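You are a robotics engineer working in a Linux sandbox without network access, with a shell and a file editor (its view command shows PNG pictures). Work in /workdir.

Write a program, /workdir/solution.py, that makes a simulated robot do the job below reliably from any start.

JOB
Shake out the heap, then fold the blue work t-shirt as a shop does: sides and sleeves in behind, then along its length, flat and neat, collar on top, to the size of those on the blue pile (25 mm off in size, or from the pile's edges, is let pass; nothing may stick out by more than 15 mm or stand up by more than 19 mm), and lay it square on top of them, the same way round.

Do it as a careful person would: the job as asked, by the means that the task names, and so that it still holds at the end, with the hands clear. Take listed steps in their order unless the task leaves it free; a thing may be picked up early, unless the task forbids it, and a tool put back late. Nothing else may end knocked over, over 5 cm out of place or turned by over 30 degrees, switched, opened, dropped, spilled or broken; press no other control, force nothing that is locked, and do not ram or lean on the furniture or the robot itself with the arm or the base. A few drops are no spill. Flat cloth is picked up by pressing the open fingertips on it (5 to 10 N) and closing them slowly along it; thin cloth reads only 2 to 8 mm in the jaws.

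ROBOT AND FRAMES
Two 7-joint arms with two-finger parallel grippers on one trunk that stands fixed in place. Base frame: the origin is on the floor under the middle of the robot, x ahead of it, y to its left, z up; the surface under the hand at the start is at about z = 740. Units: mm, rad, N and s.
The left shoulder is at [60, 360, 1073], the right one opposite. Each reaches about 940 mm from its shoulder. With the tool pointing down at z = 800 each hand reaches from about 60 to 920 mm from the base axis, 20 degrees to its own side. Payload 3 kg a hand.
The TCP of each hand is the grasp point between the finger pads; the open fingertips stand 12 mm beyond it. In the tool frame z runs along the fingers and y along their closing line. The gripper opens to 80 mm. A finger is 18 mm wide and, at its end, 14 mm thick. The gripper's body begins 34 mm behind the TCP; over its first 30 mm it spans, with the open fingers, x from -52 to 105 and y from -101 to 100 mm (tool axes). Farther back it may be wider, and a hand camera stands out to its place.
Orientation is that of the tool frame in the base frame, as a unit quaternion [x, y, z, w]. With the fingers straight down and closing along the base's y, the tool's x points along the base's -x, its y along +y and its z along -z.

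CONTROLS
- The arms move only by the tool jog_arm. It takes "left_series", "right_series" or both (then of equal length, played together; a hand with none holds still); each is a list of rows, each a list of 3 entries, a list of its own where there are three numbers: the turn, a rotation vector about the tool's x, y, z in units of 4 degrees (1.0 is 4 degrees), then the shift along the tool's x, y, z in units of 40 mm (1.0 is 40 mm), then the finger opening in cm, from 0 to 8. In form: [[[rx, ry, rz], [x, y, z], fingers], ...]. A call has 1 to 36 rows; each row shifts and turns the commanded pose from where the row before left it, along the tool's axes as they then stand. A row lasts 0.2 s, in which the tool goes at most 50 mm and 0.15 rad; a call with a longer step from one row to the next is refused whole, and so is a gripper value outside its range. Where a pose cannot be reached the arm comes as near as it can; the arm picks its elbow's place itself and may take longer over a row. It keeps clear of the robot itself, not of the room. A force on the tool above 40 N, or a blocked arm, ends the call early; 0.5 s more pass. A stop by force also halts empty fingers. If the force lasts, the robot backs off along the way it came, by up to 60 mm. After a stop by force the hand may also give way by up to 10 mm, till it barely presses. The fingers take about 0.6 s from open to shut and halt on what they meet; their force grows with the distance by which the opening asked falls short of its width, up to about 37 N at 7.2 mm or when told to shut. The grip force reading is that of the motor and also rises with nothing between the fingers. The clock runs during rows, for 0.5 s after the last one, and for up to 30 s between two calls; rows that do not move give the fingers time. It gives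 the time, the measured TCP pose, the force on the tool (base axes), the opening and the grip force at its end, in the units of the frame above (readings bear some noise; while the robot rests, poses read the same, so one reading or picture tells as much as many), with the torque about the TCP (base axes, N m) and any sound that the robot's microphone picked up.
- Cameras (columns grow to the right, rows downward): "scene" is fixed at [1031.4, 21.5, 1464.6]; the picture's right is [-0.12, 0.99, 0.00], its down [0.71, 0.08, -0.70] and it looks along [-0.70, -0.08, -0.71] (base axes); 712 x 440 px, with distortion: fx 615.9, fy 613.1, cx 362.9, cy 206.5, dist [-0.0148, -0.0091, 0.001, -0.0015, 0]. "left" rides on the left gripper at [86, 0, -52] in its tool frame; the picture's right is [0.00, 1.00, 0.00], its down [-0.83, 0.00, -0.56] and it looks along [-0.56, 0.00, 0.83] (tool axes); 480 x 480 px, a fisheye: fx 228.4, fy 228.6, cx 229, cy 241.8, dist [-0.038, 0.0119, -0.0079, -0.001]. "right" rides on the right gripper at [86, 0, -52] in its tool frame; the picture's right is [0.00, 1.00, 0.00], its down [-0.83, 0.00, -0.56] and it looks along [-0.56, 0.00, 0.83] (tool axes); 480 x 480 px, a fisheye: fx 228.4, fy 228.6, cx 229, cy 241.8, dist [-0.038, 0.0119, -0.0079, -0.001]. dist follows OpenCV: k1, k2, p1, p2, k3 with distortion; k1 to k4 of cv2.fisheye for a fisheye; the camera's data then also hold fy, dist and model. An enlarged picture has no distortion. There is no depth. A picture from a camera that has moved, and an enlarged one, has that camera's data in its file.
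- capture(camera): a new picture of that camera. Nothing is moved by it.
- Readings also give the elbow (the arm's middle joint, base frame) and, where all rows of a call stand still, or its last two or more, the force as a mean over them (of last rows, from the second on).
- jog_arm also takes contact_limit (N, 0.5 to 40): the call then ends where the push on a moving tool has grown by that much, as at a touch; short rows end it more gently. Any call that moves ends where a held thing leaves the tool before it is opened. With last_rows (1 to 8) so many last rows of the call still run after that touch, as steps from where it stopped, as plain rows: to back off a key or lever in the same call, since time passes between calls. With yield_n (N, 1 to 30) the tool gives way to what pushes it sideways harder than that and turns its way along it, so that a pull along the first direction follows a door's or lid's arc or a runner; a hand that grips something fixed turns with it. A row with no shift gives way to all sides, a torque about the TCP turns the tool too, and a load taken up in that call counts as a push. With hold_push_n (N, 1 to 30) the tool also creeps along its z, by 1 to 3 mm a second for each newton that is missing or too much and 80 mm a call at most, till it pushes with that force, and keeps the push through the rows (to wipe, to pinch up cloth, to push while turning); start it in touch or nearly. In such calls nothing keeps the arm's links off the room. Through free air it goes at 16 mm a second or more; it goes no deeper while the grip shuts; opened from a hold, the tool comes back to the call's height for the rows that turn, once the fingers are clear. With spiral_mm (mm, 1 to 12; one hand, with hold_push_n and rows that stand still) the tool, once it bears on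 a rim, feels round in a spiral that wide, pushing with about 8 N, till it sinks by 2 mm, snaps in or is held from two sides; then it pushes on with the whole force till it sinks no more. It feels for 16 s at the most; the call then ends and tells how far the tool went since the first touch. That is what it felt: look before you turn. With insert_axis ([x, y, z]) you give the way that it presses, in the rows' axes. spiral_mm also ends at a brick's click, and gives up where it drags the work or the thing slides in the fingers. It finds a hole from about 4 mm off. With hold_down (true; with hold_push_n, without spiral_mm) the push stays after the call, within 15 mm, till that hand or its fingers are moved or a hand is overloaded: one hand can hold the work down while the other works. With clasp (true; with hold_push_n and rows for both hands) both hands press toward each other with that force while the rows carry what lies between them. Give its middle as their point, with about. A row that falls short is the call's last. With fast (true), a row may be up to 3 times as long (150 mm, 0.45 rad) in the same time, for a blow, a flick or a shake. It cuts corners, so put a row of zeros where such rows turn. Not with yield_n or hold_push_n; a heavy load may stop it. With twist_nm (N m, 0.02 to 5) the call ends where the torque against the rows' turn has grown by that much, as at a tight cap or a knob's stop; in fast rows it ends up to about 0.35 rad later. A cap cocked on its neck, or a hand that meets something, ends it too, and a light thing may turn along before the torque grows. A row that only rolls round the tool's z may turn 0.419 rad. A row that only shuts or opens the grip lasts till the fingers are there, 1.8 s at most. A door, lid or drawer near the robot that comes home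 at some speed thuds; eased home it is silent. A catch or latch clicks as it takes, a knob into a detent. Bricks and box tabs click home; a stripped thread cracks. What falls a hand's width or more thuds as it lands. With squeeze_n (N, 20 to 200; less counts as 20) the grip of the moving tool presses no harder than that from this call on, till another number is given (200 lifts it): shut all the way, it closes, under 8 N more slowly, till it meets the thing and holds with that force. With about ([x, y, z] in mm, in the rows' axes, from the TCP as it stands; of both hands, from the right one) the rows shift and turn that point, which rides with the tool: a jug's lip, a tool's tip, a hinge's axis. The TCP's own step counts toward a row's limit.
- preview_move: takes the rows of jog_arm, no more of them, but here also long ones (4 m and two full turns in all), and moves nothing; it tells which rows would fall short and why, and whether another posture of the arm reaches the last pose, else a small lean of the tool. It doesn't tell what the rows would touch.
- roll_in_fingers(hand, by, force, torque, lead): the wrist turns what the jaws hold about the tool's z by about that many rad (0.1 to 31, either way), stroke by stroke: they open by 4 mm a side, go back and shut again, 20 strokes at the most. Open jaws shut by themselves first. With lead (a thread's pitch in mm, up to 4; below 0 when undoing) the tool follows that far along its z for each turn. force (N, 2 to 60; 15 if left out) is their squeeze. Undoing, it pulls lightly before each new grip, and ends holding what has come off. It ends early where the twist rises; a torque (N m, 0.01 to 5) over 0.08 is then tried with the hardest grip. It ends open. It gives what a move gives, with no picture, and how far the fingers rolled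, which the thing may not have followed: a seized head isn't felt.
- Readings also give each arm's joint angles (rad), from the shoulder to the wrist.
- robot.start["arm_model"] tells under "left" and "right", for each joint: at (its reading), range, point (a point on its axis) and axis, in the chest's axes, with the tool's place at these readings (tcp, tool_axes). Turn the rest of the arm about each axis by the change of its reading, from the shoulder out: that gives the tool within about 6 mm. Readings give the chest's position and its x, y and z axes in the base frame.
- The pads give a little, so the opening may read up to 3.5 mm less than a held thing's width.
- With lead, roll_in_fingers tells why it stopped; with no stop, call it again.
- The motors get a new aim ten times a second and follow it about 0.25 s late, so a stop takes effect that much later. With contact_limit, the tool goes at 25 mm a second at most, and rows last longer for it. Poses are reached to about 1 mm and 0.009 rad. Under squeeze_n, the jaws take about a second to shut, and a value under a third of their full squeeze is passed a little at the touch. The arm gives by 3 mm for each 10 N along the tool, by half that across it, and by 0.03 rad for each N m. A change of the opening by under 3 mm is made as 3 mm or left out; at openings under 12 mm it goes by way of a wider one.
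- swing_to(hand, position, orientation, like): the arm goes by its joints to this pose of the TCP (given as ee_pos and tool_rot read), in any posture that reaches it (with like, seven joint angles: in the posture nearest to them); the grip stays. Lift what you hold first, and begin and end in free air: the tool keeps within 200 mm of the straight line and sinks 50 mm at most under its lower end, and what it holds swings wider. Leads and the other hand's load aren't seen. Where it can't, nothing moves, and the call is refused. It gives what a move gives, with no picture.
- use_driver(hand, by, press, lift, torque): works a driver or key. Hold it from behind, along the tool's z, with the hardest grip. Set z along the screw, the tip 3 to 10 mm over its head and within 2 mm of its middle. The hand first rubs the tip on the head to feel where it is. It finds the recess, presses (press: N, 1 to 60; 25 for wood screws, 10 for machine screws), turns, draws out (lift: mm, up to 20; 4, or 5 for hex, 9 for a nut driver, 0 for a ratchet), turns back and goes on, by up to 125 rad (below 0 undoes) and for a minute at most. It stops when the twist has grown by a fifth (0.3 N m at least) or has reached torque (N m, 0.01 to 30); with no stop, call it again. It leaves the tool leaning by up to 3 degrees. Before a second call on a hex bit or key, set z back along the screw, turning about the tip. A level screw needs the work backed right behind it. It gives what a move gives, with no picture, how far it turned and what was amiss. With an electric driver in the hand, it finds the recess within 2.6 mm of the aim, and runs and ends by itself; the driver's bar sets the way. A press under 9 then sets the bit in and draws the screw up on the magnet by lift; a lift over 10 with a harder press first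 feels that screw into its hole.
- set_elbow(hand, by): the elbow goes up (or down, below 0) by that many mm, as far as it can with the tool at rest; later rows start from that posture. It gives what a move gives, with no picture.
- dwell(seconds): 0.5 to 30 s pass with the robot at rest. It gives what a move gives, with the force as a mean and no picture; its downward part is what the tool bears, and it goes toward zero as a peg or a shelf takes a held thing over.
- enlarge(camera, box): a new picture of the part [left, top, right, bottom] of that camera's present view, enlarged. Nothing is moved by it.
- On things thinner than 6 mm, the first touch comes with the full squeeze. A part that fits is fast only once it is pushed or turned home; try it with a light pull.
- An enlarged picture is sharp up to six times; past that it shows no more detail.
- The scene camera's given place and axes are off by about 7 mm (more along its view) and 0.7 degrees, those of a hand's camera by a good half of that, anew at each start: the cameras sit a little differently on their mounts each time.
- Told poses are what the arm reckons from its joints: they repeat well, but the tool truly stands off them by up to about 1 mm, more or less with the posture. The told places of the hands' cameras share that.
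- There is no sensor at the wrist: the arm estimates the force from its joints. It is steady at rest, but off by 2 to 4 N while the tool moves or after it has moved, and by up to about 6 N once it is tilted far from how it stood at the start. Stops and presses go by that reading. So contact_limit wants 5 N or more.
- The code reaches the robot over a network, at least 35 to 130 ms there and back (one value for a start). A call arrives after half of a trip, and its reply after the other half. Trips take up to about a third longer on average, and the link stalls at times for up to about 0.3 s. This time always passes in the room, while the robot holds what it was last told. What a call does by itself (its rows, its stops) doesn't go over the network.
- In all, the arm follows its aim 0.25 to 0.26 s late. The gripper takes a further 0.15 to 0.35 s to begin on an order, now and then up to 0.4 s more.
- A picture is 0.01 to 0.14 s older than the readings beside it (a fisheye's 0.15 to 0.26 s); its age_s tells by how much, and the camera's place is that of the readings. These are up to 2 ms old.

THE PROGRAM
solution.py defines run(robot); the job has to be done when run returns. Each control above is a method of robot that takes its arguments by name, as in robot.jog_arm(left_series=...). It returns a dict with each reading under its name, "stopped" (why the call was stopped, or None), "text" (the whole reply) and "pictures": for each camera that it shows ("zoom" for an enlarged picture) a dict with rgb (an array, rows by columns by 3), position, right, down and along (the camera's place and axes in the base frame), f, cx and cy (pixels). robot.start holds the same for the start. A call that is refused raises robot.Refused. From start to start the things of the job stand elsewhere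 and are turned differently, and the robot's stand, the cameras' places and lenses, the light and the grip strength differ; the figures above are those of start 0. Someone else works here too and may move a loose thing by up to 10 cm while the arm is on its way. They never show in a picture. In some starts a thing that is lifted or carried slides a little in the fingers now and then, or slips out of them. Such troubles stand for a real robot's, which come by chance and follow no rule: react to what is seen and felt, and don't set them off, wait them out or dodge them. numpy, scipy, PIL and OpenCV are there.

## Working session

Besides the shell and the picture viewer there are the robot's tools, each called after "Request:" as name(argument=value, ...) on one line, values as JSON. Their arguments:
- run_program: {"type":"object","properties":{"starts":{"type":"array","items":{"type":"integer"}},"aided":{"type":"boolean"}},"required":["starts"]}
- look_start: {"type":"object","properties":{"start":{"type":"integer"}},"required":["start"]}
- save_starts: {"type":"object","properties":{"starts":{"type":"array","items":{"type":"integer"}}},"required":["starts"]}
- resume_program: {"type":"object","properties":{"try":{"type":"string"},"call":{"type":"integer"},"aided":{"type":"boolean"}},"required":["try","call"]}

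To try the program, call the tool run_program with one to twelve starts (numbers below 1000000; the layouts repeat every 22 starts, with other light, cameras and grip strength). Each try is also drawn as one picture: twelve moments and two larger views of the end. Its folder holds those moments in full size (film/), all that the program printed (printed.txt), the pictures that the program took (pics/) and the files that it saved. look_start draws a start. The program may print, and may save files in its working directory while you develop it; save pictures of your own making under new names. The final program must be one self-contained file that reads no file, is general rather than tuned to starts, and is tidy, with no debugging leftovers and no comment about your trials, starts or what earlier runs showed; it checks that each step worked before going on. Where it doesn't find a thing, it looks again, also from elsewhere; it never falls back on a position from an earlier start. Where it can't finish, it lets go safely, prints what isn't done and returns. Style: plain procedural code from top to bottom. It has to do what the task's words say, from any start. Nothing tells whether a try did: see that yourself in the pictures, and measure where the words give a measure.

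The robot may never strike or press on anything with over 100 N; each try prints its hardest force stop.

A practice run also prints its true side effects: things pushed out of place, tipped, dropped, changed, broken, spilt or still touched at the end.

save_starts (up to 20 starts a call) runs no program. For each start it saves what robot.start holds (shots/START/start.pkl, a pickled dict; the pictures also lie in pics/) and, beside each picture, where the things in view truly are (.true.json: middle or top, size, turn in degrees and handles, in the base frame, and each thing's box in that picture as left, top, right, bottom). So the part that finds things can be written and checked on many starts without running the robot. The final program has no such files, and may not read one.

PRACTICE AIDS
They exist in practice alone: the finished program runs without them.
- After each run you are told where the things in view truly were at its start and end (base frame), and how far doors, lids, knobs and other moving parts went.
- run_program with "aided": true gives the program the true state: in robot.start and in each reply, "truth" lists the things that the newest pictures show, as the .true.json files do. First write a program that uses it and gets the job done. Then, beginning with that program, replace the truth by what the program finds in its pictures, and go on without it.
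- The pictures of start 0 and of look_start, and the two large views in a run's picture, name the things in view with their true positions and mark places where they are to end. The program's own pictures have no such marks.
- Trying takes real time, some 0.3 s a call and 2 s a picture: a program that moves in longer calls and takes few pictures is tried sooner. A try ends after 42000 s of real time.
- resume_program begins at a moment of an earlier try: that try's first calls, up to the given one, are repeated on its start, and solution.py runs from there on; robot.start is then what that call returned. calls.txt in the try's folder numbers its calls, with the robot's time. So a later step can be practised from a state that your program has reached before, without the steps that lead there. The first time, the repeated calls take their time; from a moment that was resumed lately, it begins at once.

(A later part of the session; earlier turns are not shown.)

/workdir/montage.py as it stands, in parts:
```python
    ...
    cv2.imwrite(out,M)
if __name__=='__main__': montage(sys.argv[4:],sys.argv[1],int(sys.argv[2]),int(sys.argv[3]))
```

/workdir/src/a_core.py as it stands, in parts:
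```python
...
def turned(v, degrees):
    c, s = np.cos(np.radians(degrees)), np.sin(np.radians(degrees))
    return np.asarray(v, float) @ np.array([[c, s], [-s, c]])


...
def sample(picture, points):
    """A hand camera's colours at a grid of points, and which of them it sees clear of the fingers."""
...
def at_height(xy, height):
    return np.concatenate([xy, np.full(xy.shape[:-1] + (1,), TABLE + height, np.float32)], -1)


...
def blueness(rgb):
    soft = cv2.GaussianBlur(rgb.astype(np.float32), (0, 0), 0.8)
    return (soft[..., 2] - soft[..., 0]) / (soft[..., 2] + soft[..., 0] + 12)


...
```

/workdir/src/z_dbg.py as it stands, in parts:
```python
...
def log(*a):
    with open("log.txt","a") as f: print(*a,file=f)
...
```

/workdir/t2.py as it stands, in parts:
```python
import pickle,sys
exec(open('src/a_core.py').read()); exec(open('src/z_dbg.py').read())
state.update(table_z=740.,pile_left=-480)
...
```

View /workdir/m.png

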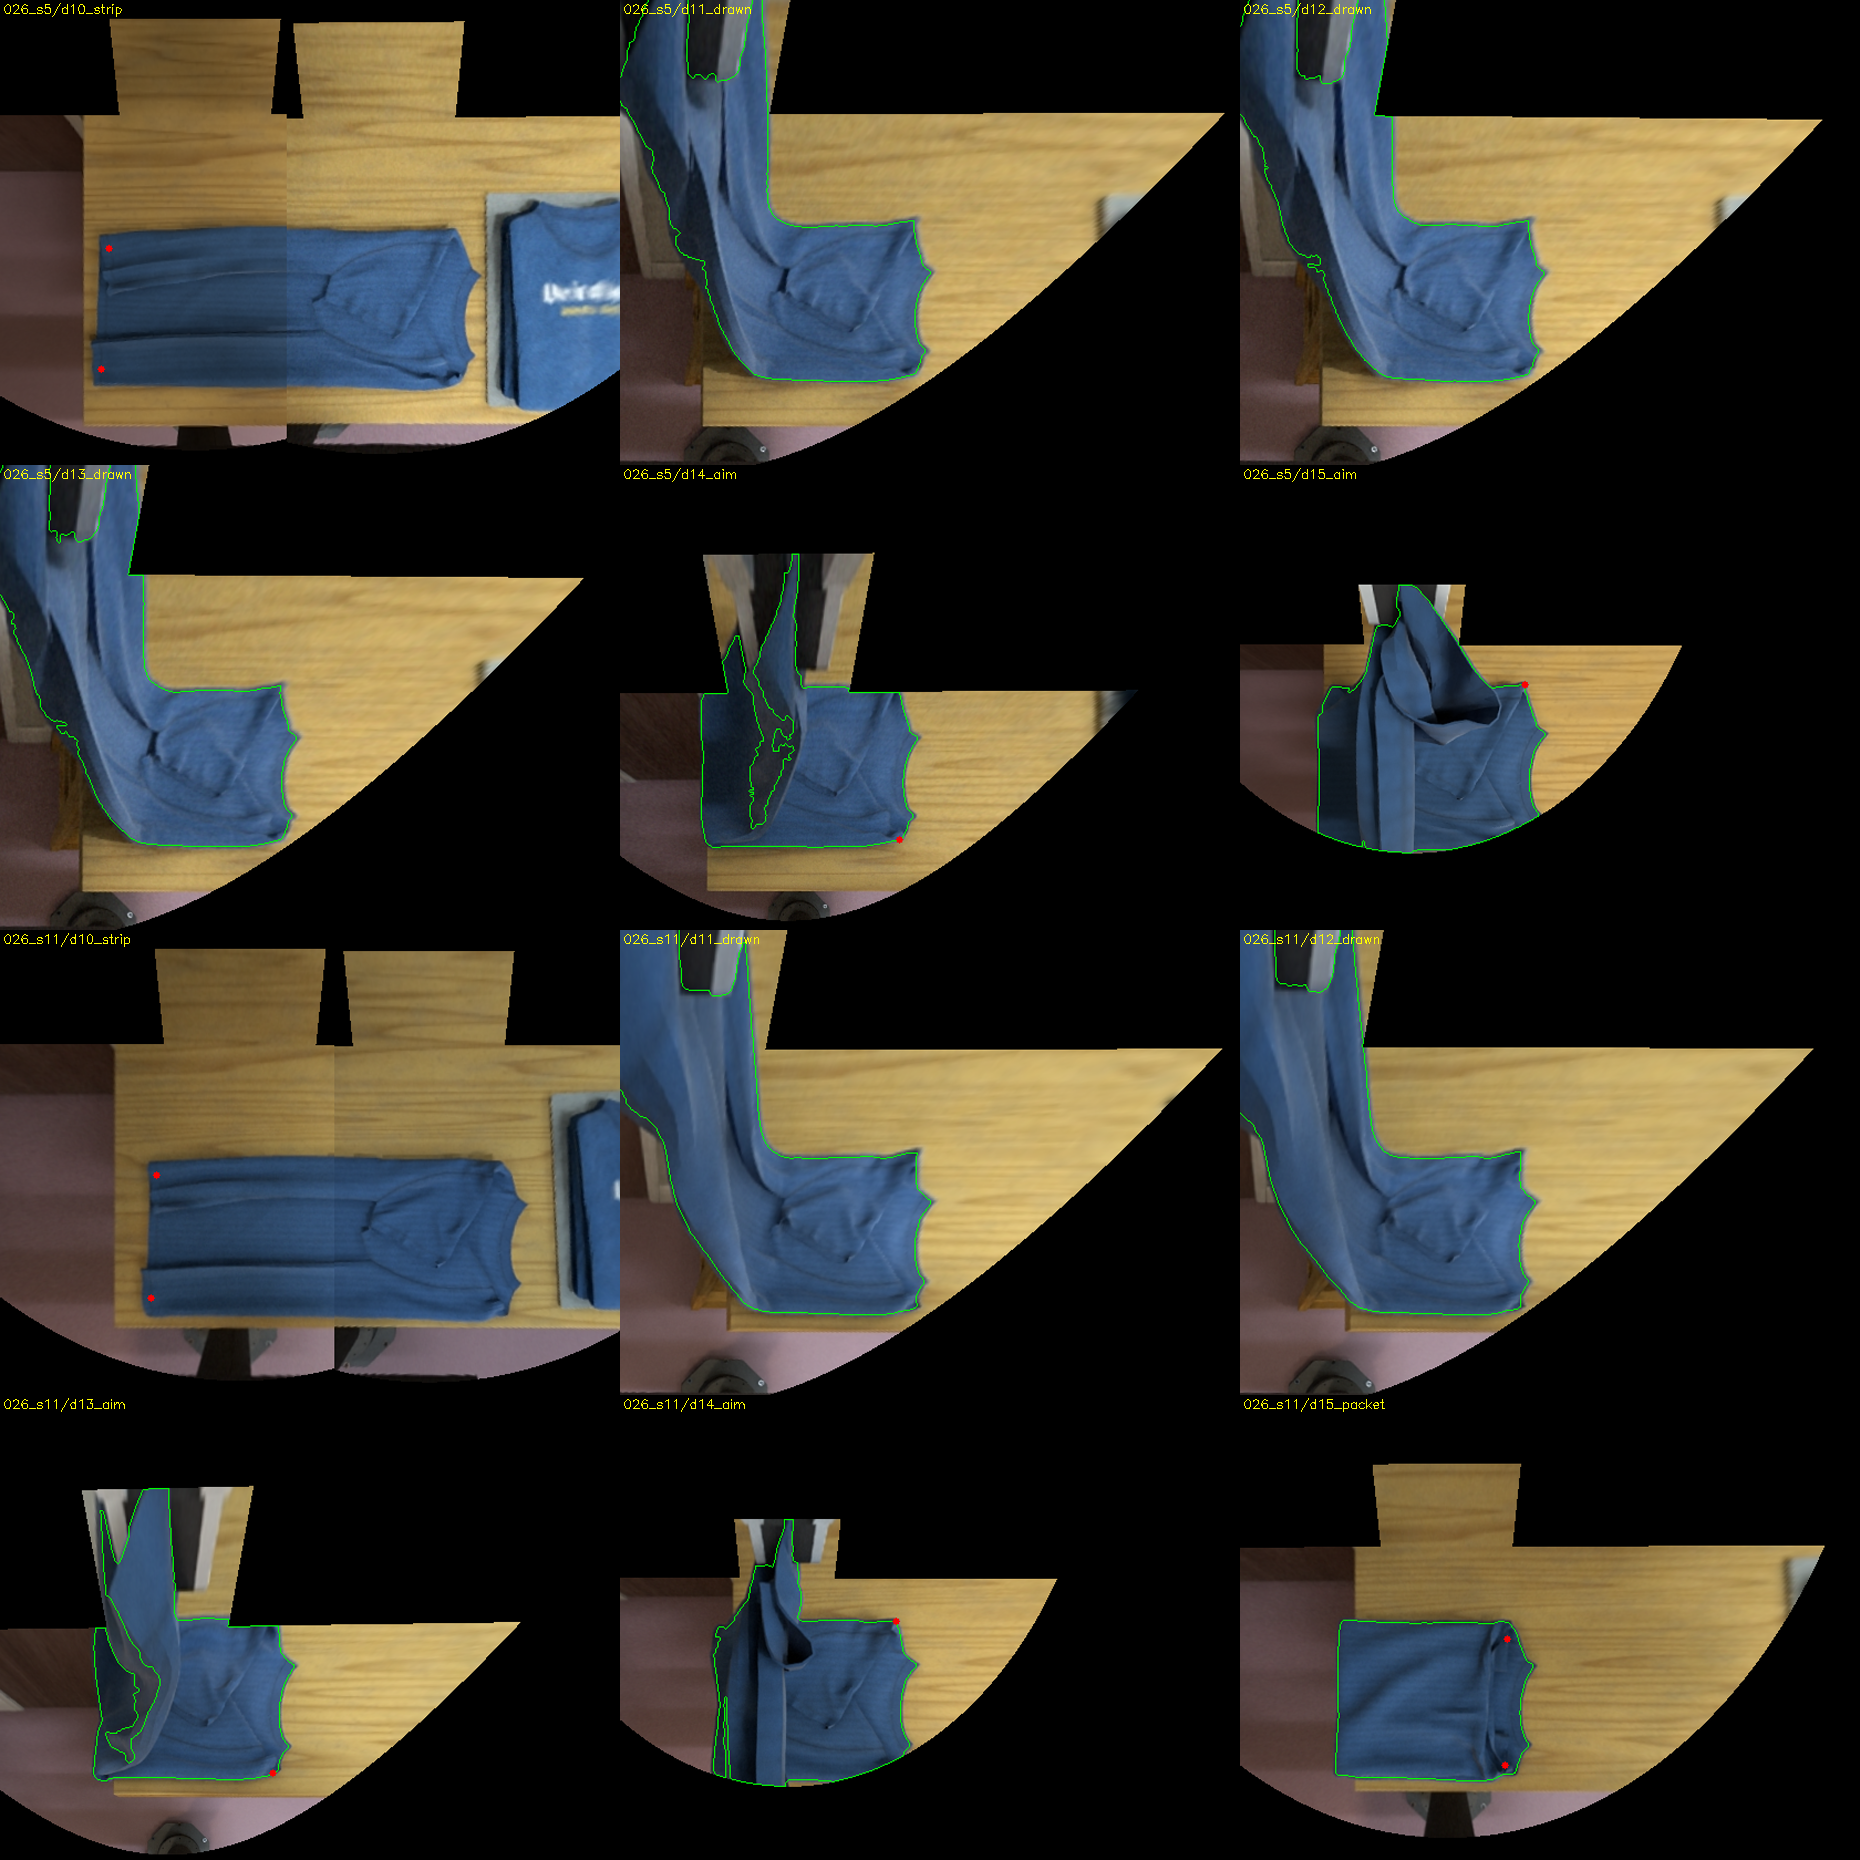

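```bash
cd /workdir; python3 hm.py runs/026_start11/views_packet.pkl runs/026_start5/views_packet.pkl; grep -E "^\[(strip|pinched|drawn|aim|folded|packet|views|over|down)" runs/026_start5/log.txt | tail -16 | cut -c1-330;  grep -E "^\[(strip|pinched|drawn|aim|folded|packet|views|over|down)" runs/026_start11/log.txt | tail -15 | cut -c1-330
```

```text
[views] t=174.0 wall=2882 true=[([465, -664, 777], 2.0), ([482, -658, 757], -1.0)] own [[398, 208, 747], [494, 176, 759], [418, -352, 758], [517, -336, 745]] neck [444, -463, 742] top 772.0 open 0.54
[strip] t=175.8 wall=2885 widths=[268.3, 274.3, 280.3, 286.3, 278.3, 278.1, 282.2, 284.3] length=692.2 crease=[314.3, -113.2] up=-90.8 own [[398, 208, 747], [494, 176, 759], [418, -352, 758], [517, -336, 745]] neck [444, -463, 742] top 772.0 open 0.54
[pinched] t=189.3 wall=3043 own [[393, 221, 755], [504, 194, 761], [419, -341, 758], [518, -326, 745]] neck [444, -453, 742] top 772.0 open 0.53
[drawn] t=192.6 wall=3106 short=25.0 y=285 height=330 own [[394, 298, 1086], [503, 271, 1078], [428, -55, 758], [527, -39, 745]] neck [455, -167, 742] top 1093.0 open 0.39
[drawn] t=193.8 wall=3127 short=13.0 y=310.0 height=330.0 own [[394, 323, 1089], [502, 298, 1081], [429, -45, 758], [528, -28, 745]] neck [454, -157, 742] top 1096.0 open 0.4
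[drawn] t=195.0 wall=3149 short=-1.0 y=323.0 height=330.0 own [[393, 337, 1092], [502, 310, 1082], [428, -31, 758], [527, -14, 745]] neck [455, -143, 742] top 1098.0 open 0.4
[aim] t=197.4 wall=3193 near=[335.0, -124.7] far=[613.3, -133.3] top=-154.0 own [[397, 82, 949], [527, 34, 926], [428, -31, 758], [527, -14, 745]] neck [455, -143, 742] top 958.0 open 0.31
[folded] t=208.7 wall=3368 own [[424, -113, 757], [556, -88, 750], [428, -36, 753], [527, -16, 745]] neck [455, -143, 742] top 784.0 open 0.29
[packet] t=213.2 wall=3373 size=[365.2, 289.2] widths=[294.2, 288.3, 284.2, 286.3, 286.2, 290.1, 292.3, 296.4] ends=[344.0, 328.2] up=-90.9 own [[424, -113, 757], [556, -88, 750], [428, -36, 753], [527, -16, 745]] neck [455, -143, 742] top 784.0 open 0.29
[views] t=221.4 wall=3383 true=[([465, -664, 777], 2.0), ([482, -658, 757], -1.0)] own [[424, -113, 757], [556, -88, 750], [428, -36, 753], [527, -16, 745]] neck [455, -143, 742] top 784.0 open 0.29
[pinched] t=256.0 wall=3624 own [[426, -116, 754], [554, -93, 748], [428, -42, 753], [527, -23, 745]] neck [452, -144, 749] top 787.0 open 0.27
[over] t=262.3 wall=3745 own [[345, -466, 834], [266, -467, 1089], [268, -379, 971], [322, -312, 905]] neck [239, -362, 1105] top 1138.0 open 0.09
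[down] t=267.7 wall=3829 own [[369, -478, 789], [561, -469, 800], [450, -376, 816], [393, -316, 788]] neck [598, -376, 813] top 860.0 open 0.24
[views] t=287.3 wall=3997 true=[([465, -382, 777], 0.0), ([482, -379, 757], -3.0)] own [[369, -478, 789], [560, -468, 799], [448, -376, 818], [393, -316, 788]] neck [600, -382, 789] top 858.0 open 0.24
[views] t=327.0 wall=4418 true=[([465, -382, 777], 0.0), ([482, -379, 757], -3.0)] own [[369, -478, 789], [560, -469, 799], [449, -375, 816], [394, -316, 788]] neck [605, -380, 789] top 860.0 open 0.25
[views] t=366.0 wall=4883 true=[([465, -382, 777], 0.0), ([482, -379, 757], -3.0)] own [[369, -478, 789], [557, -470, 799], [449, -373, 806], [392, -316, 788]] neck [604, -380, 789] top 837.0 open 0.25
[views] t=164.3 wall=2813 true=[([523, -785, 777], 4.0), ([539, -776, 757], 1.0)] own [[401, 123, 748], [515, 96, 758], [422, -430, 754], [517, -422, 745]] neck [448, -543, 742] top 784.0 open 0.54
[strip] t=168.4 wall=2818 widths=[274.5, 278.5, 282.3, 284.5, 284.5, 282.5, 288.5, 284.5] length=684.3 crease=[313.2, -210.4] up=-91.3 own [[401, 123, 748], [515, 96, 758], [422, -430, 754], [517, -422, 745]] neck [448, -543, 742] top 784.0 open 0.54
[pinched] t=176.0 wall=2891 own [[375, 124, 767], [520, 110, 760], [422, -419, 754], [517, -412, 745]] neck [448, -537, 742] top 784.0 open 0.53
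[drawn] t=179.5 wall=2947 short=35.0 y=295.0 height=330.0 own [[373, 305, 1089], [510, 292, 1080], [428, -43, 754], [523, -35, 745]] neck [455, -161, 742] top 1093.0 open 0.4
[drawn] t=181.3 wall=2972 short=7.0 y=330.0 height=330.0 own [[371, 342, 1091], [507, 330, 1084], [428, -14, 754], [523, -6, 745]] neck [455, -132, 742] top 1096.0 open 0.4
[aim] t=184.3 wall=3018 near=[327.2, -113.0] far=[601.3, -117.3] top=-152.0 own [[374, 87, 952], [510, 72, 946], [428, -14, 754], [523, -5, 745]] neck [455, -132, 742] top 957.0 open 0.3
[folded] t=196.1 wall=3195 own [[397, -103, 760], [527, -96, 746], [427, -17, 753], [523, -8, 745]] neck [455, -132, 742] top 781.0 open 0.3
[packet] t=199.4 wall=3199 size=[353.0, 284.0] widths=[283.9, 282.4, 280.7, 282.7, 284.2, 286.2, 286.4, 286.7] ends=[330.2, 326.5] up=-91.8 own [[397, -103, 760], [527, -96, 746], [427, -17, 753], [523, -8, 745]] neck [455, -132, 742] top 781.0 open 0.3
[views] t=205.8 wall=3208 true=[([523, -785, 777], 4.0), ([539, -776, 757], 1.0)] own [[397, -103, 760], [527, -96, 746], [427, -17, 753], [523, -8, 745]] neck [455, -132, 742] top 781.0 open 0.3
[pinched] t=240.2 wall=3471 own [[398, -100, 775], [526, -104, 745], [427, -28, 752], [522, -15, 745]] neck [449, -129, 744] top 776.0 open 0.28
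[over] t=247.3 wall=3623 own [[300, -339, 1127], [291, -467, 1102], [299, -376, 981], [306, -433, 978]] neck [254, -374, 1084] top 1128.0 open 0.07
[down] t=252.4 wall=3745 own [[628, -298, 827], [605, -438, 818], [502, -358, 800], [496, -416, 797]] neck [571, -348, 834] top 868.0 open 0.26
[views] t=270.8 wall=3917 true=[([495, -375, 777], 6.0), ([509, -363, 757], 4.0)] own [[639, -313, 802], [622, -431, 808], [502, -358, 800], [496, -417, 796]] neck [634, -354, 794] top 830.0 open 0.27
[views] t=306.7 wall=4351 true=[([495, -375, 777], 6.0), ([509, -363, 757], 4.0)] own [[640, -314, 802], [628, -434, 800], [502, -358, 800], [497, -417, 796]] neck [640, -350, 792] top 828.0 open 0.28
[views] t=344.3 wall=4676 true=[([495, -375, 777], 6.0), ([509, -363, 757], 4.0)] own [[640, -314, 802], [628, -435, 801], [503, -357, 796], [497, -418, 796]] neck [640, -351, 792] top 818.0 open 0.28
```

View /workdir/m.png

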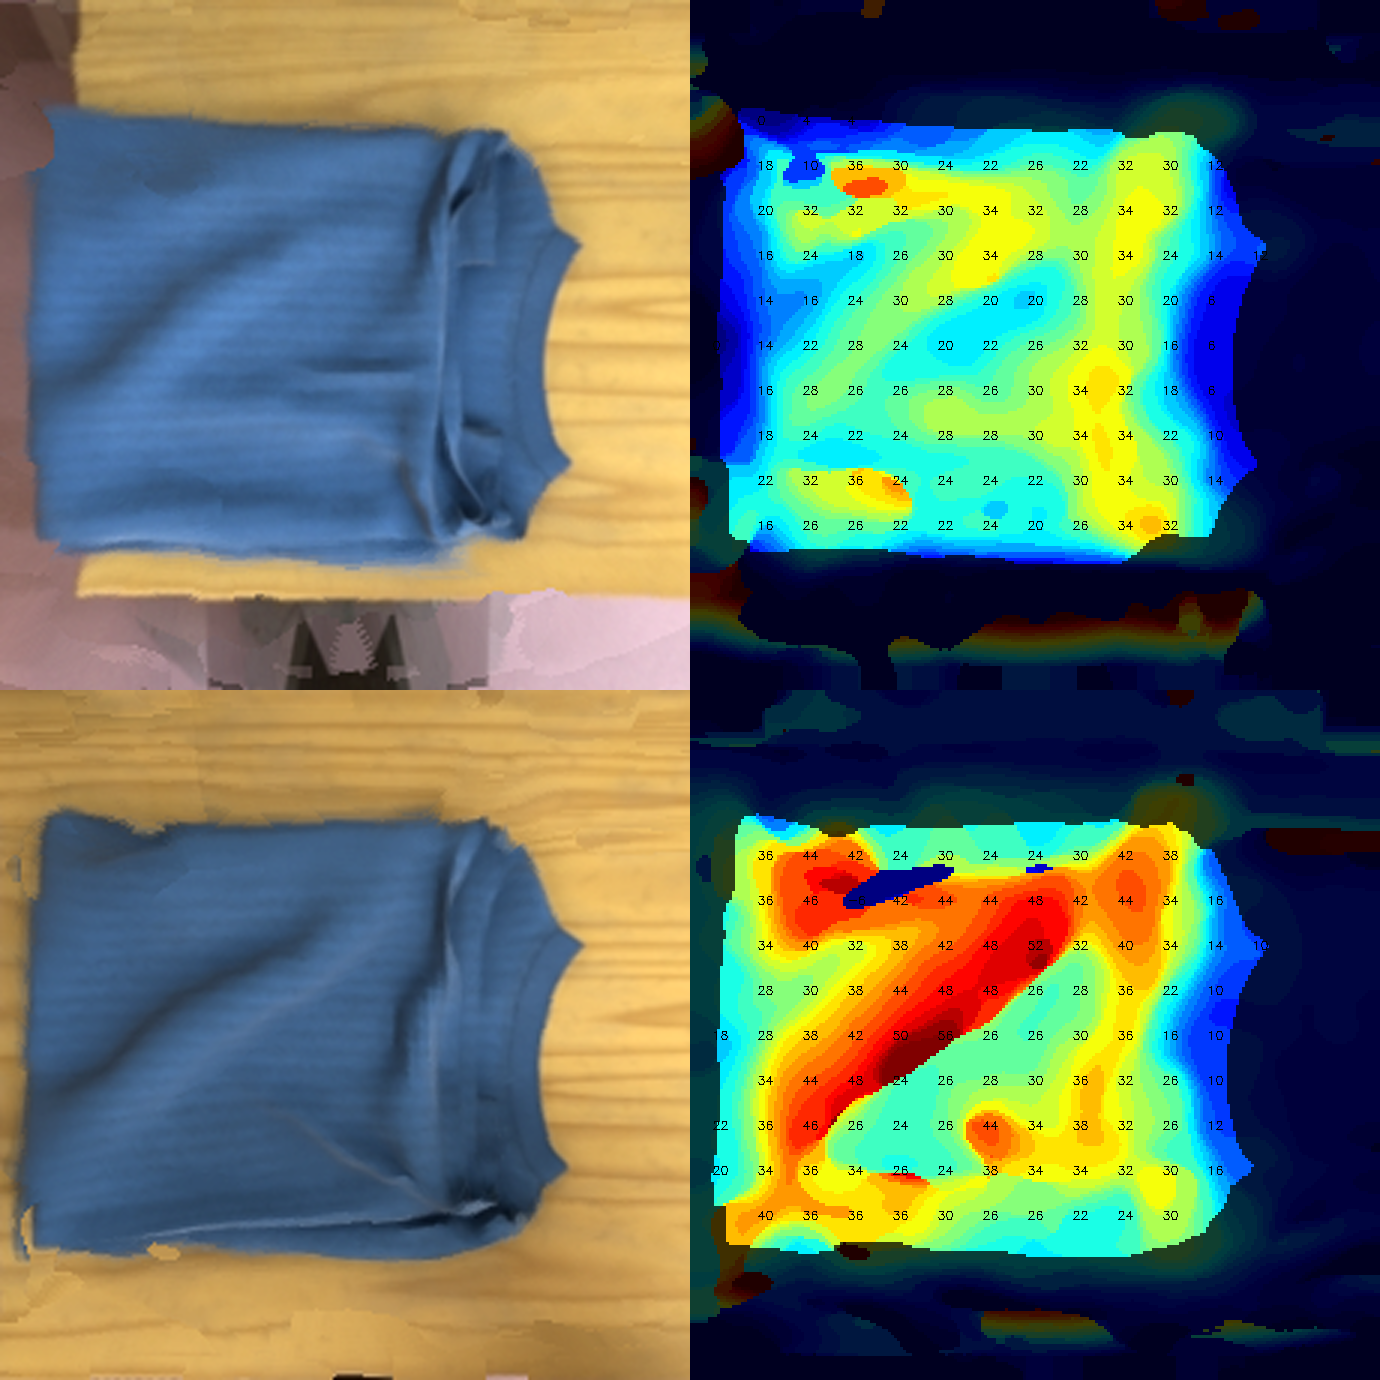

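```bash
cd /workdir; python3 - <<'E'
import cv2,numpy as np,glob
fs=sorted(glob.glob('runs/02[0-6]_*/d*over_scene.png')); print(fs)
ims=[cv2.resize(cv2.imread(f)[:300,:400],None,fx=2.2,fy=2.2,interpolation=cv2.INTER_CUBIC) for f in fs[-4:]]
while len(ims)%2: ims.append(ims[0]*0)
cv2.imwrite('m.png',np.vstack([np.hstack(ims[i:i+2]) for i in range(0,len(ims),2)]))
E
```

```text
['runs/021_start0/d12_over_scene.png', 'runs/021_start10/d17_over_scene.png', 'runs/021_start8/d13_over_scene.png', 'runs/022_start0/d11_over_scene.png', 'runs/022_start12/d11_over_scene.png', 'runs/022_start16/d11_over_scene.png', 'runs/022_start4/d11_over_scene.png', 'runs/022_start8/d11_over_scene.png', 'runs/023_start12/d11_over_scene.png', 'runs/023_start14/d11_over_scene.png', 'runs/023_start15/d11_over_scene.png', 'runs/023_start18/d11_over_scene.png', 'runs/023_start19/d11_over_scene.png', 'runs/023_start2/d11_over_scene.png', 'runs/023_start20/d11_over_scene.png', 'runs/023_start21/d11_over_scene.png', 'runs/023_start4/d11_over_scene.png', 'runs/023_start5/d11_over_scene.png', 'runs/023_start7/d11_over_scene.png', 'runs/023_start9/d11_over_scene.png', 'runs/024_start11/d11_over_scene.png', 'runs/024_start12/d11_over_scene.png', 'runs/024_start2/d11_over_scene.png', 'runs/024_start3/d11_over_scene.png', 'runs/024_start4/d11_over_scene.png', 'runs/024_start6/d11_over_scene.png', 'runs/025_start3/d20_over_scene.png', 'runs/026_start11/d19_over_scene.png', 'runs/026_start5/d20_over_scene.png']
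```

View /workdir/m.png

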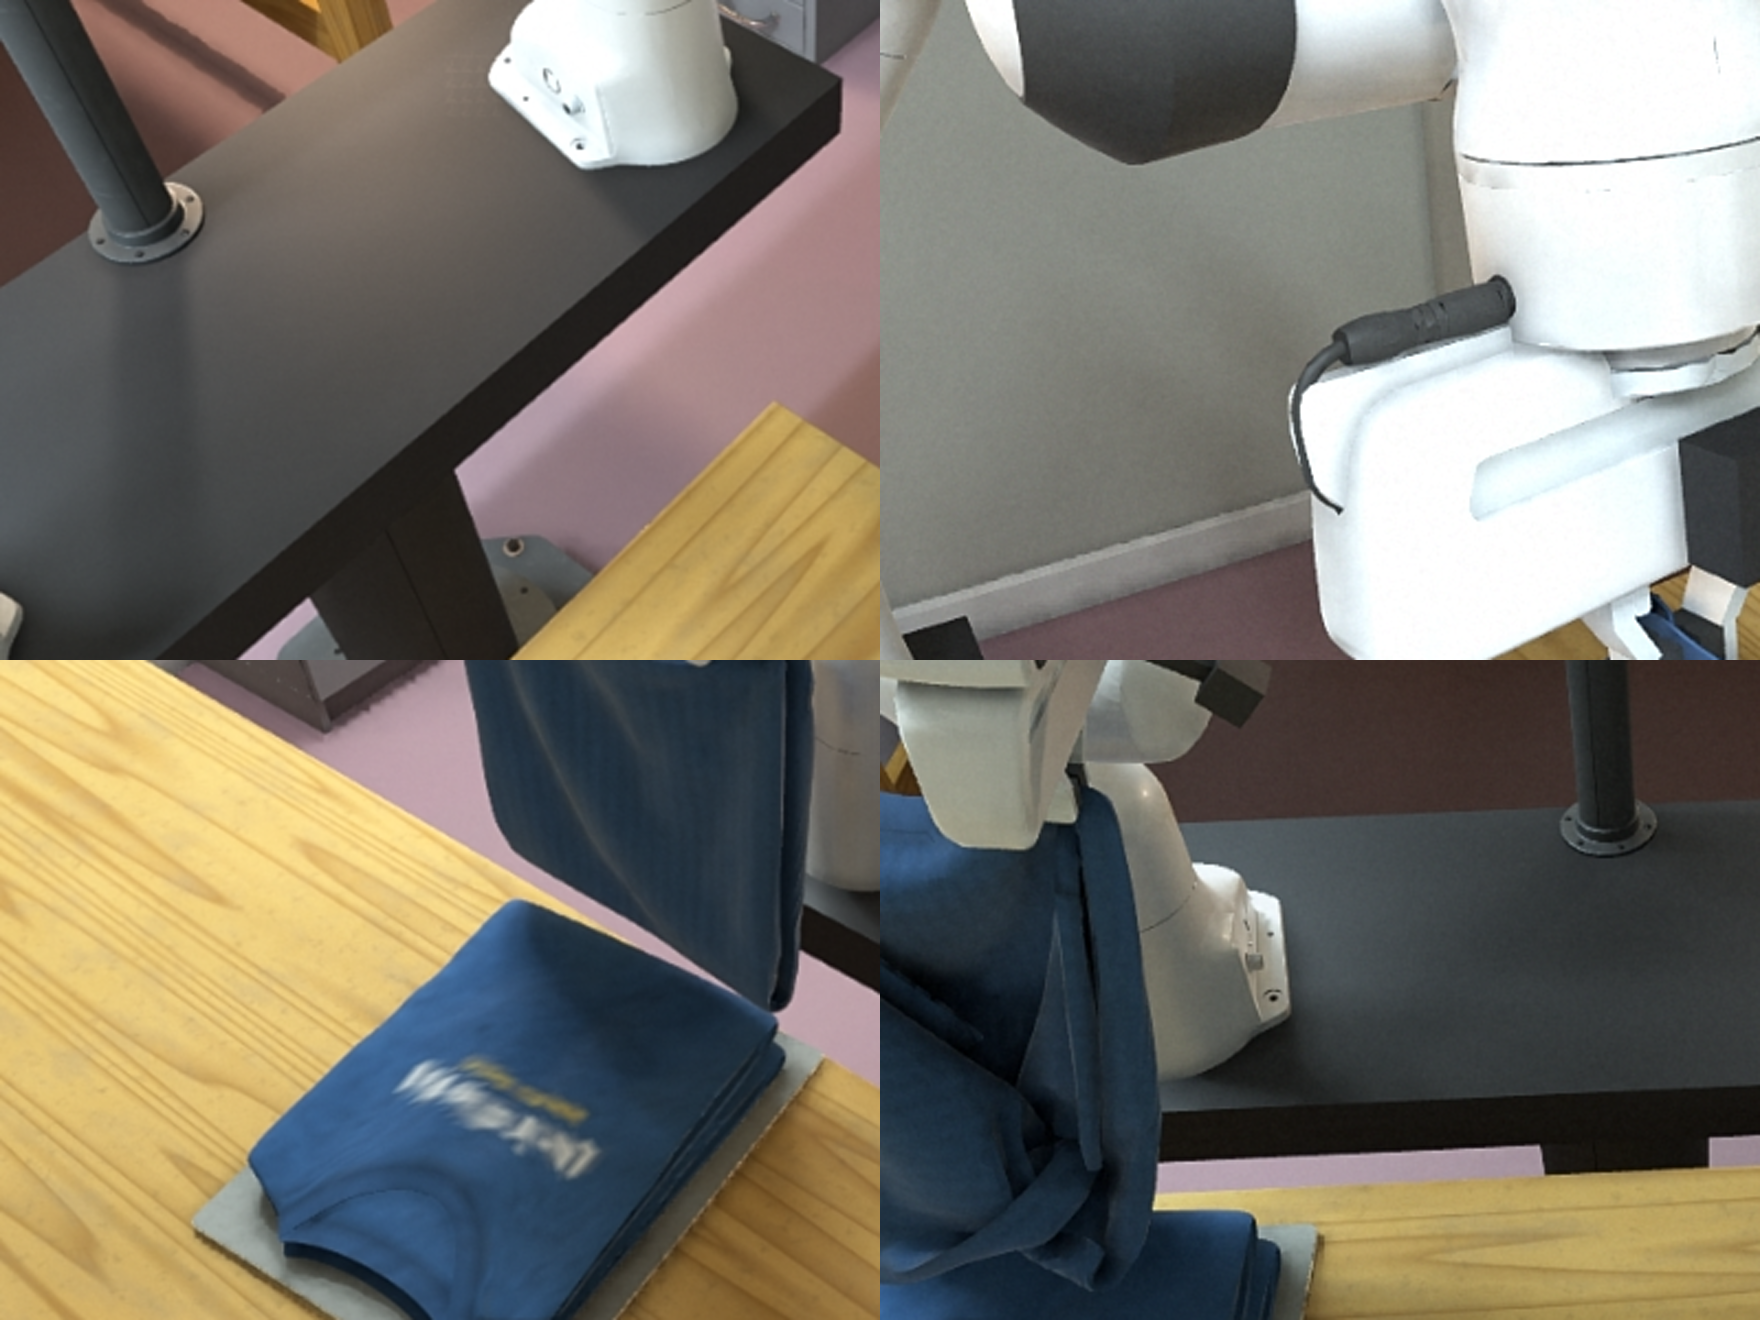

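```bash
cd /workdir; cp -r src old/src026; ls runs/02[5-6]*/views_*.pkl; cat > t9.py <<'E'
import sys,pickle,time
exec(open('src/a_core.py').read())
PILE_TOP=47.
LOCAL = 2.0 * np.moveaxis(np.mgrid[110:-111:-1, 95:-96:-1], 0, -1)
def relief(pictures, centre, yaw, base=PILE_TOP):
    xy, heights, scores, blues = centre + turned(LOCAL, yaw), np.arange(-12, 74, 2.0), [], []
    for height in heights:
        grains, blue = [], []
        for picture in pictures:
            rgb, seen = sample(picture, at_height(xy, base + height))
            light = np.log(rgb.sum(2, dtype=np.float32) + 20)
            grain = cv2.GaussianBlur(light, (0, 0), 0.8) - cv2.GaussianBlur(light, (0, 0), S2)
            grain /= np.sqrt(cv2.GaussianBlur(grain ** 2, (0, 0), 4)) + 0.002
            grains.append(grain * cv2.erode(seen.astype(np.uint8), np.ones((15, 15))))
            blue.append(((blueness(rgb) > -0.08) | ~seen))
        own = np.sum(np.square(grains), 0)
        count = np.count_nonzero(grains, 0)
        scores.append(cv2.GaussianBlur((np.sum(grains, 0) ** 2 - own) / np.maximum(count * (count - 1), 6), (0, 0), WIN))
        blues.append(np.all(blue,0))
    best = np.argmax(scores, 0)
    return ndimage.median_filter(heights[best], 11), np.max(scores, 0), np.take_along_axis(np.array(blues), best[None], 0)[0]
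S2,WIN=3,6
def show(f):
    P,c,t=pickle.load(open(f,'rb'))[:3]; yaw=0
    if 'pile' in f:
        T=[x for x in t or [] if 'folded' in x['name']]; yaw=T[0]['yaw']+90 if T else 0
    t0=time.time(); h,q,b=relief(P,c,yaw,PILE_TOP if 'pile' in f else 0); print(time.time()-t0)
    im=cv2.applyColorMap(np.clip(h/55*255,0,255).astype('u1'),cv2.COLORMAP_JET); im[~b]//=4
    im=cv2.resize(im,None,fx=2.4,fy=2.4,interpolation=0)
    for r in range(5,221,15):
        for k in range(5,191,15):
            if b[r,k]: cv2.putText(im,str(int(h[r,k])),(int(2.4*k)-8,int(2.4*r)+4),0,0.4,(0,0,0),1)
    cv2.rectangle(im,(int(2.4*25),int(2.4*23)),(int(2.4*165),int(2.4*197)),(255,255,255),1)
    return np.vstack([im,cv2.resize(cv2.applyColorMap(np.clip(q*255,0,255).astype('u1'),cv2.COLORMAP_VIRIDIS),im.shape[1::-1])])
if __name__=='__main__': cv2.imwrite('m.png',np.hstack([show(f) for f in sys.argv[1:]]))
E
python3 t9.py runs/026_start11/views_pile[02].pkl runs/026_start5/views_pile[02].pkl
```

```text
runs/025_start3/views_packet.pkl
runs/025_start3/views_pile.pkl
runs/026_start11/views_packet.pkl
runs/026_start11/views_pile0.pkl
runs/026_start11/views_pile1.pkl
runs/026_start11/views_pile2.pkl
runs/026_start11/views_strip0.pkl
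runs/026_start5/views_packet.pkl
runs/026_start5/views_pile0.pkl
runs/026_start5/views_pile1.pkl
runs/026_start5/views_pile2.pkl
runs/026_start5/views_strip0.pkl
0.6359031200408936
0.6263923645019531
0.630995512008667
0.6307518482208252
```

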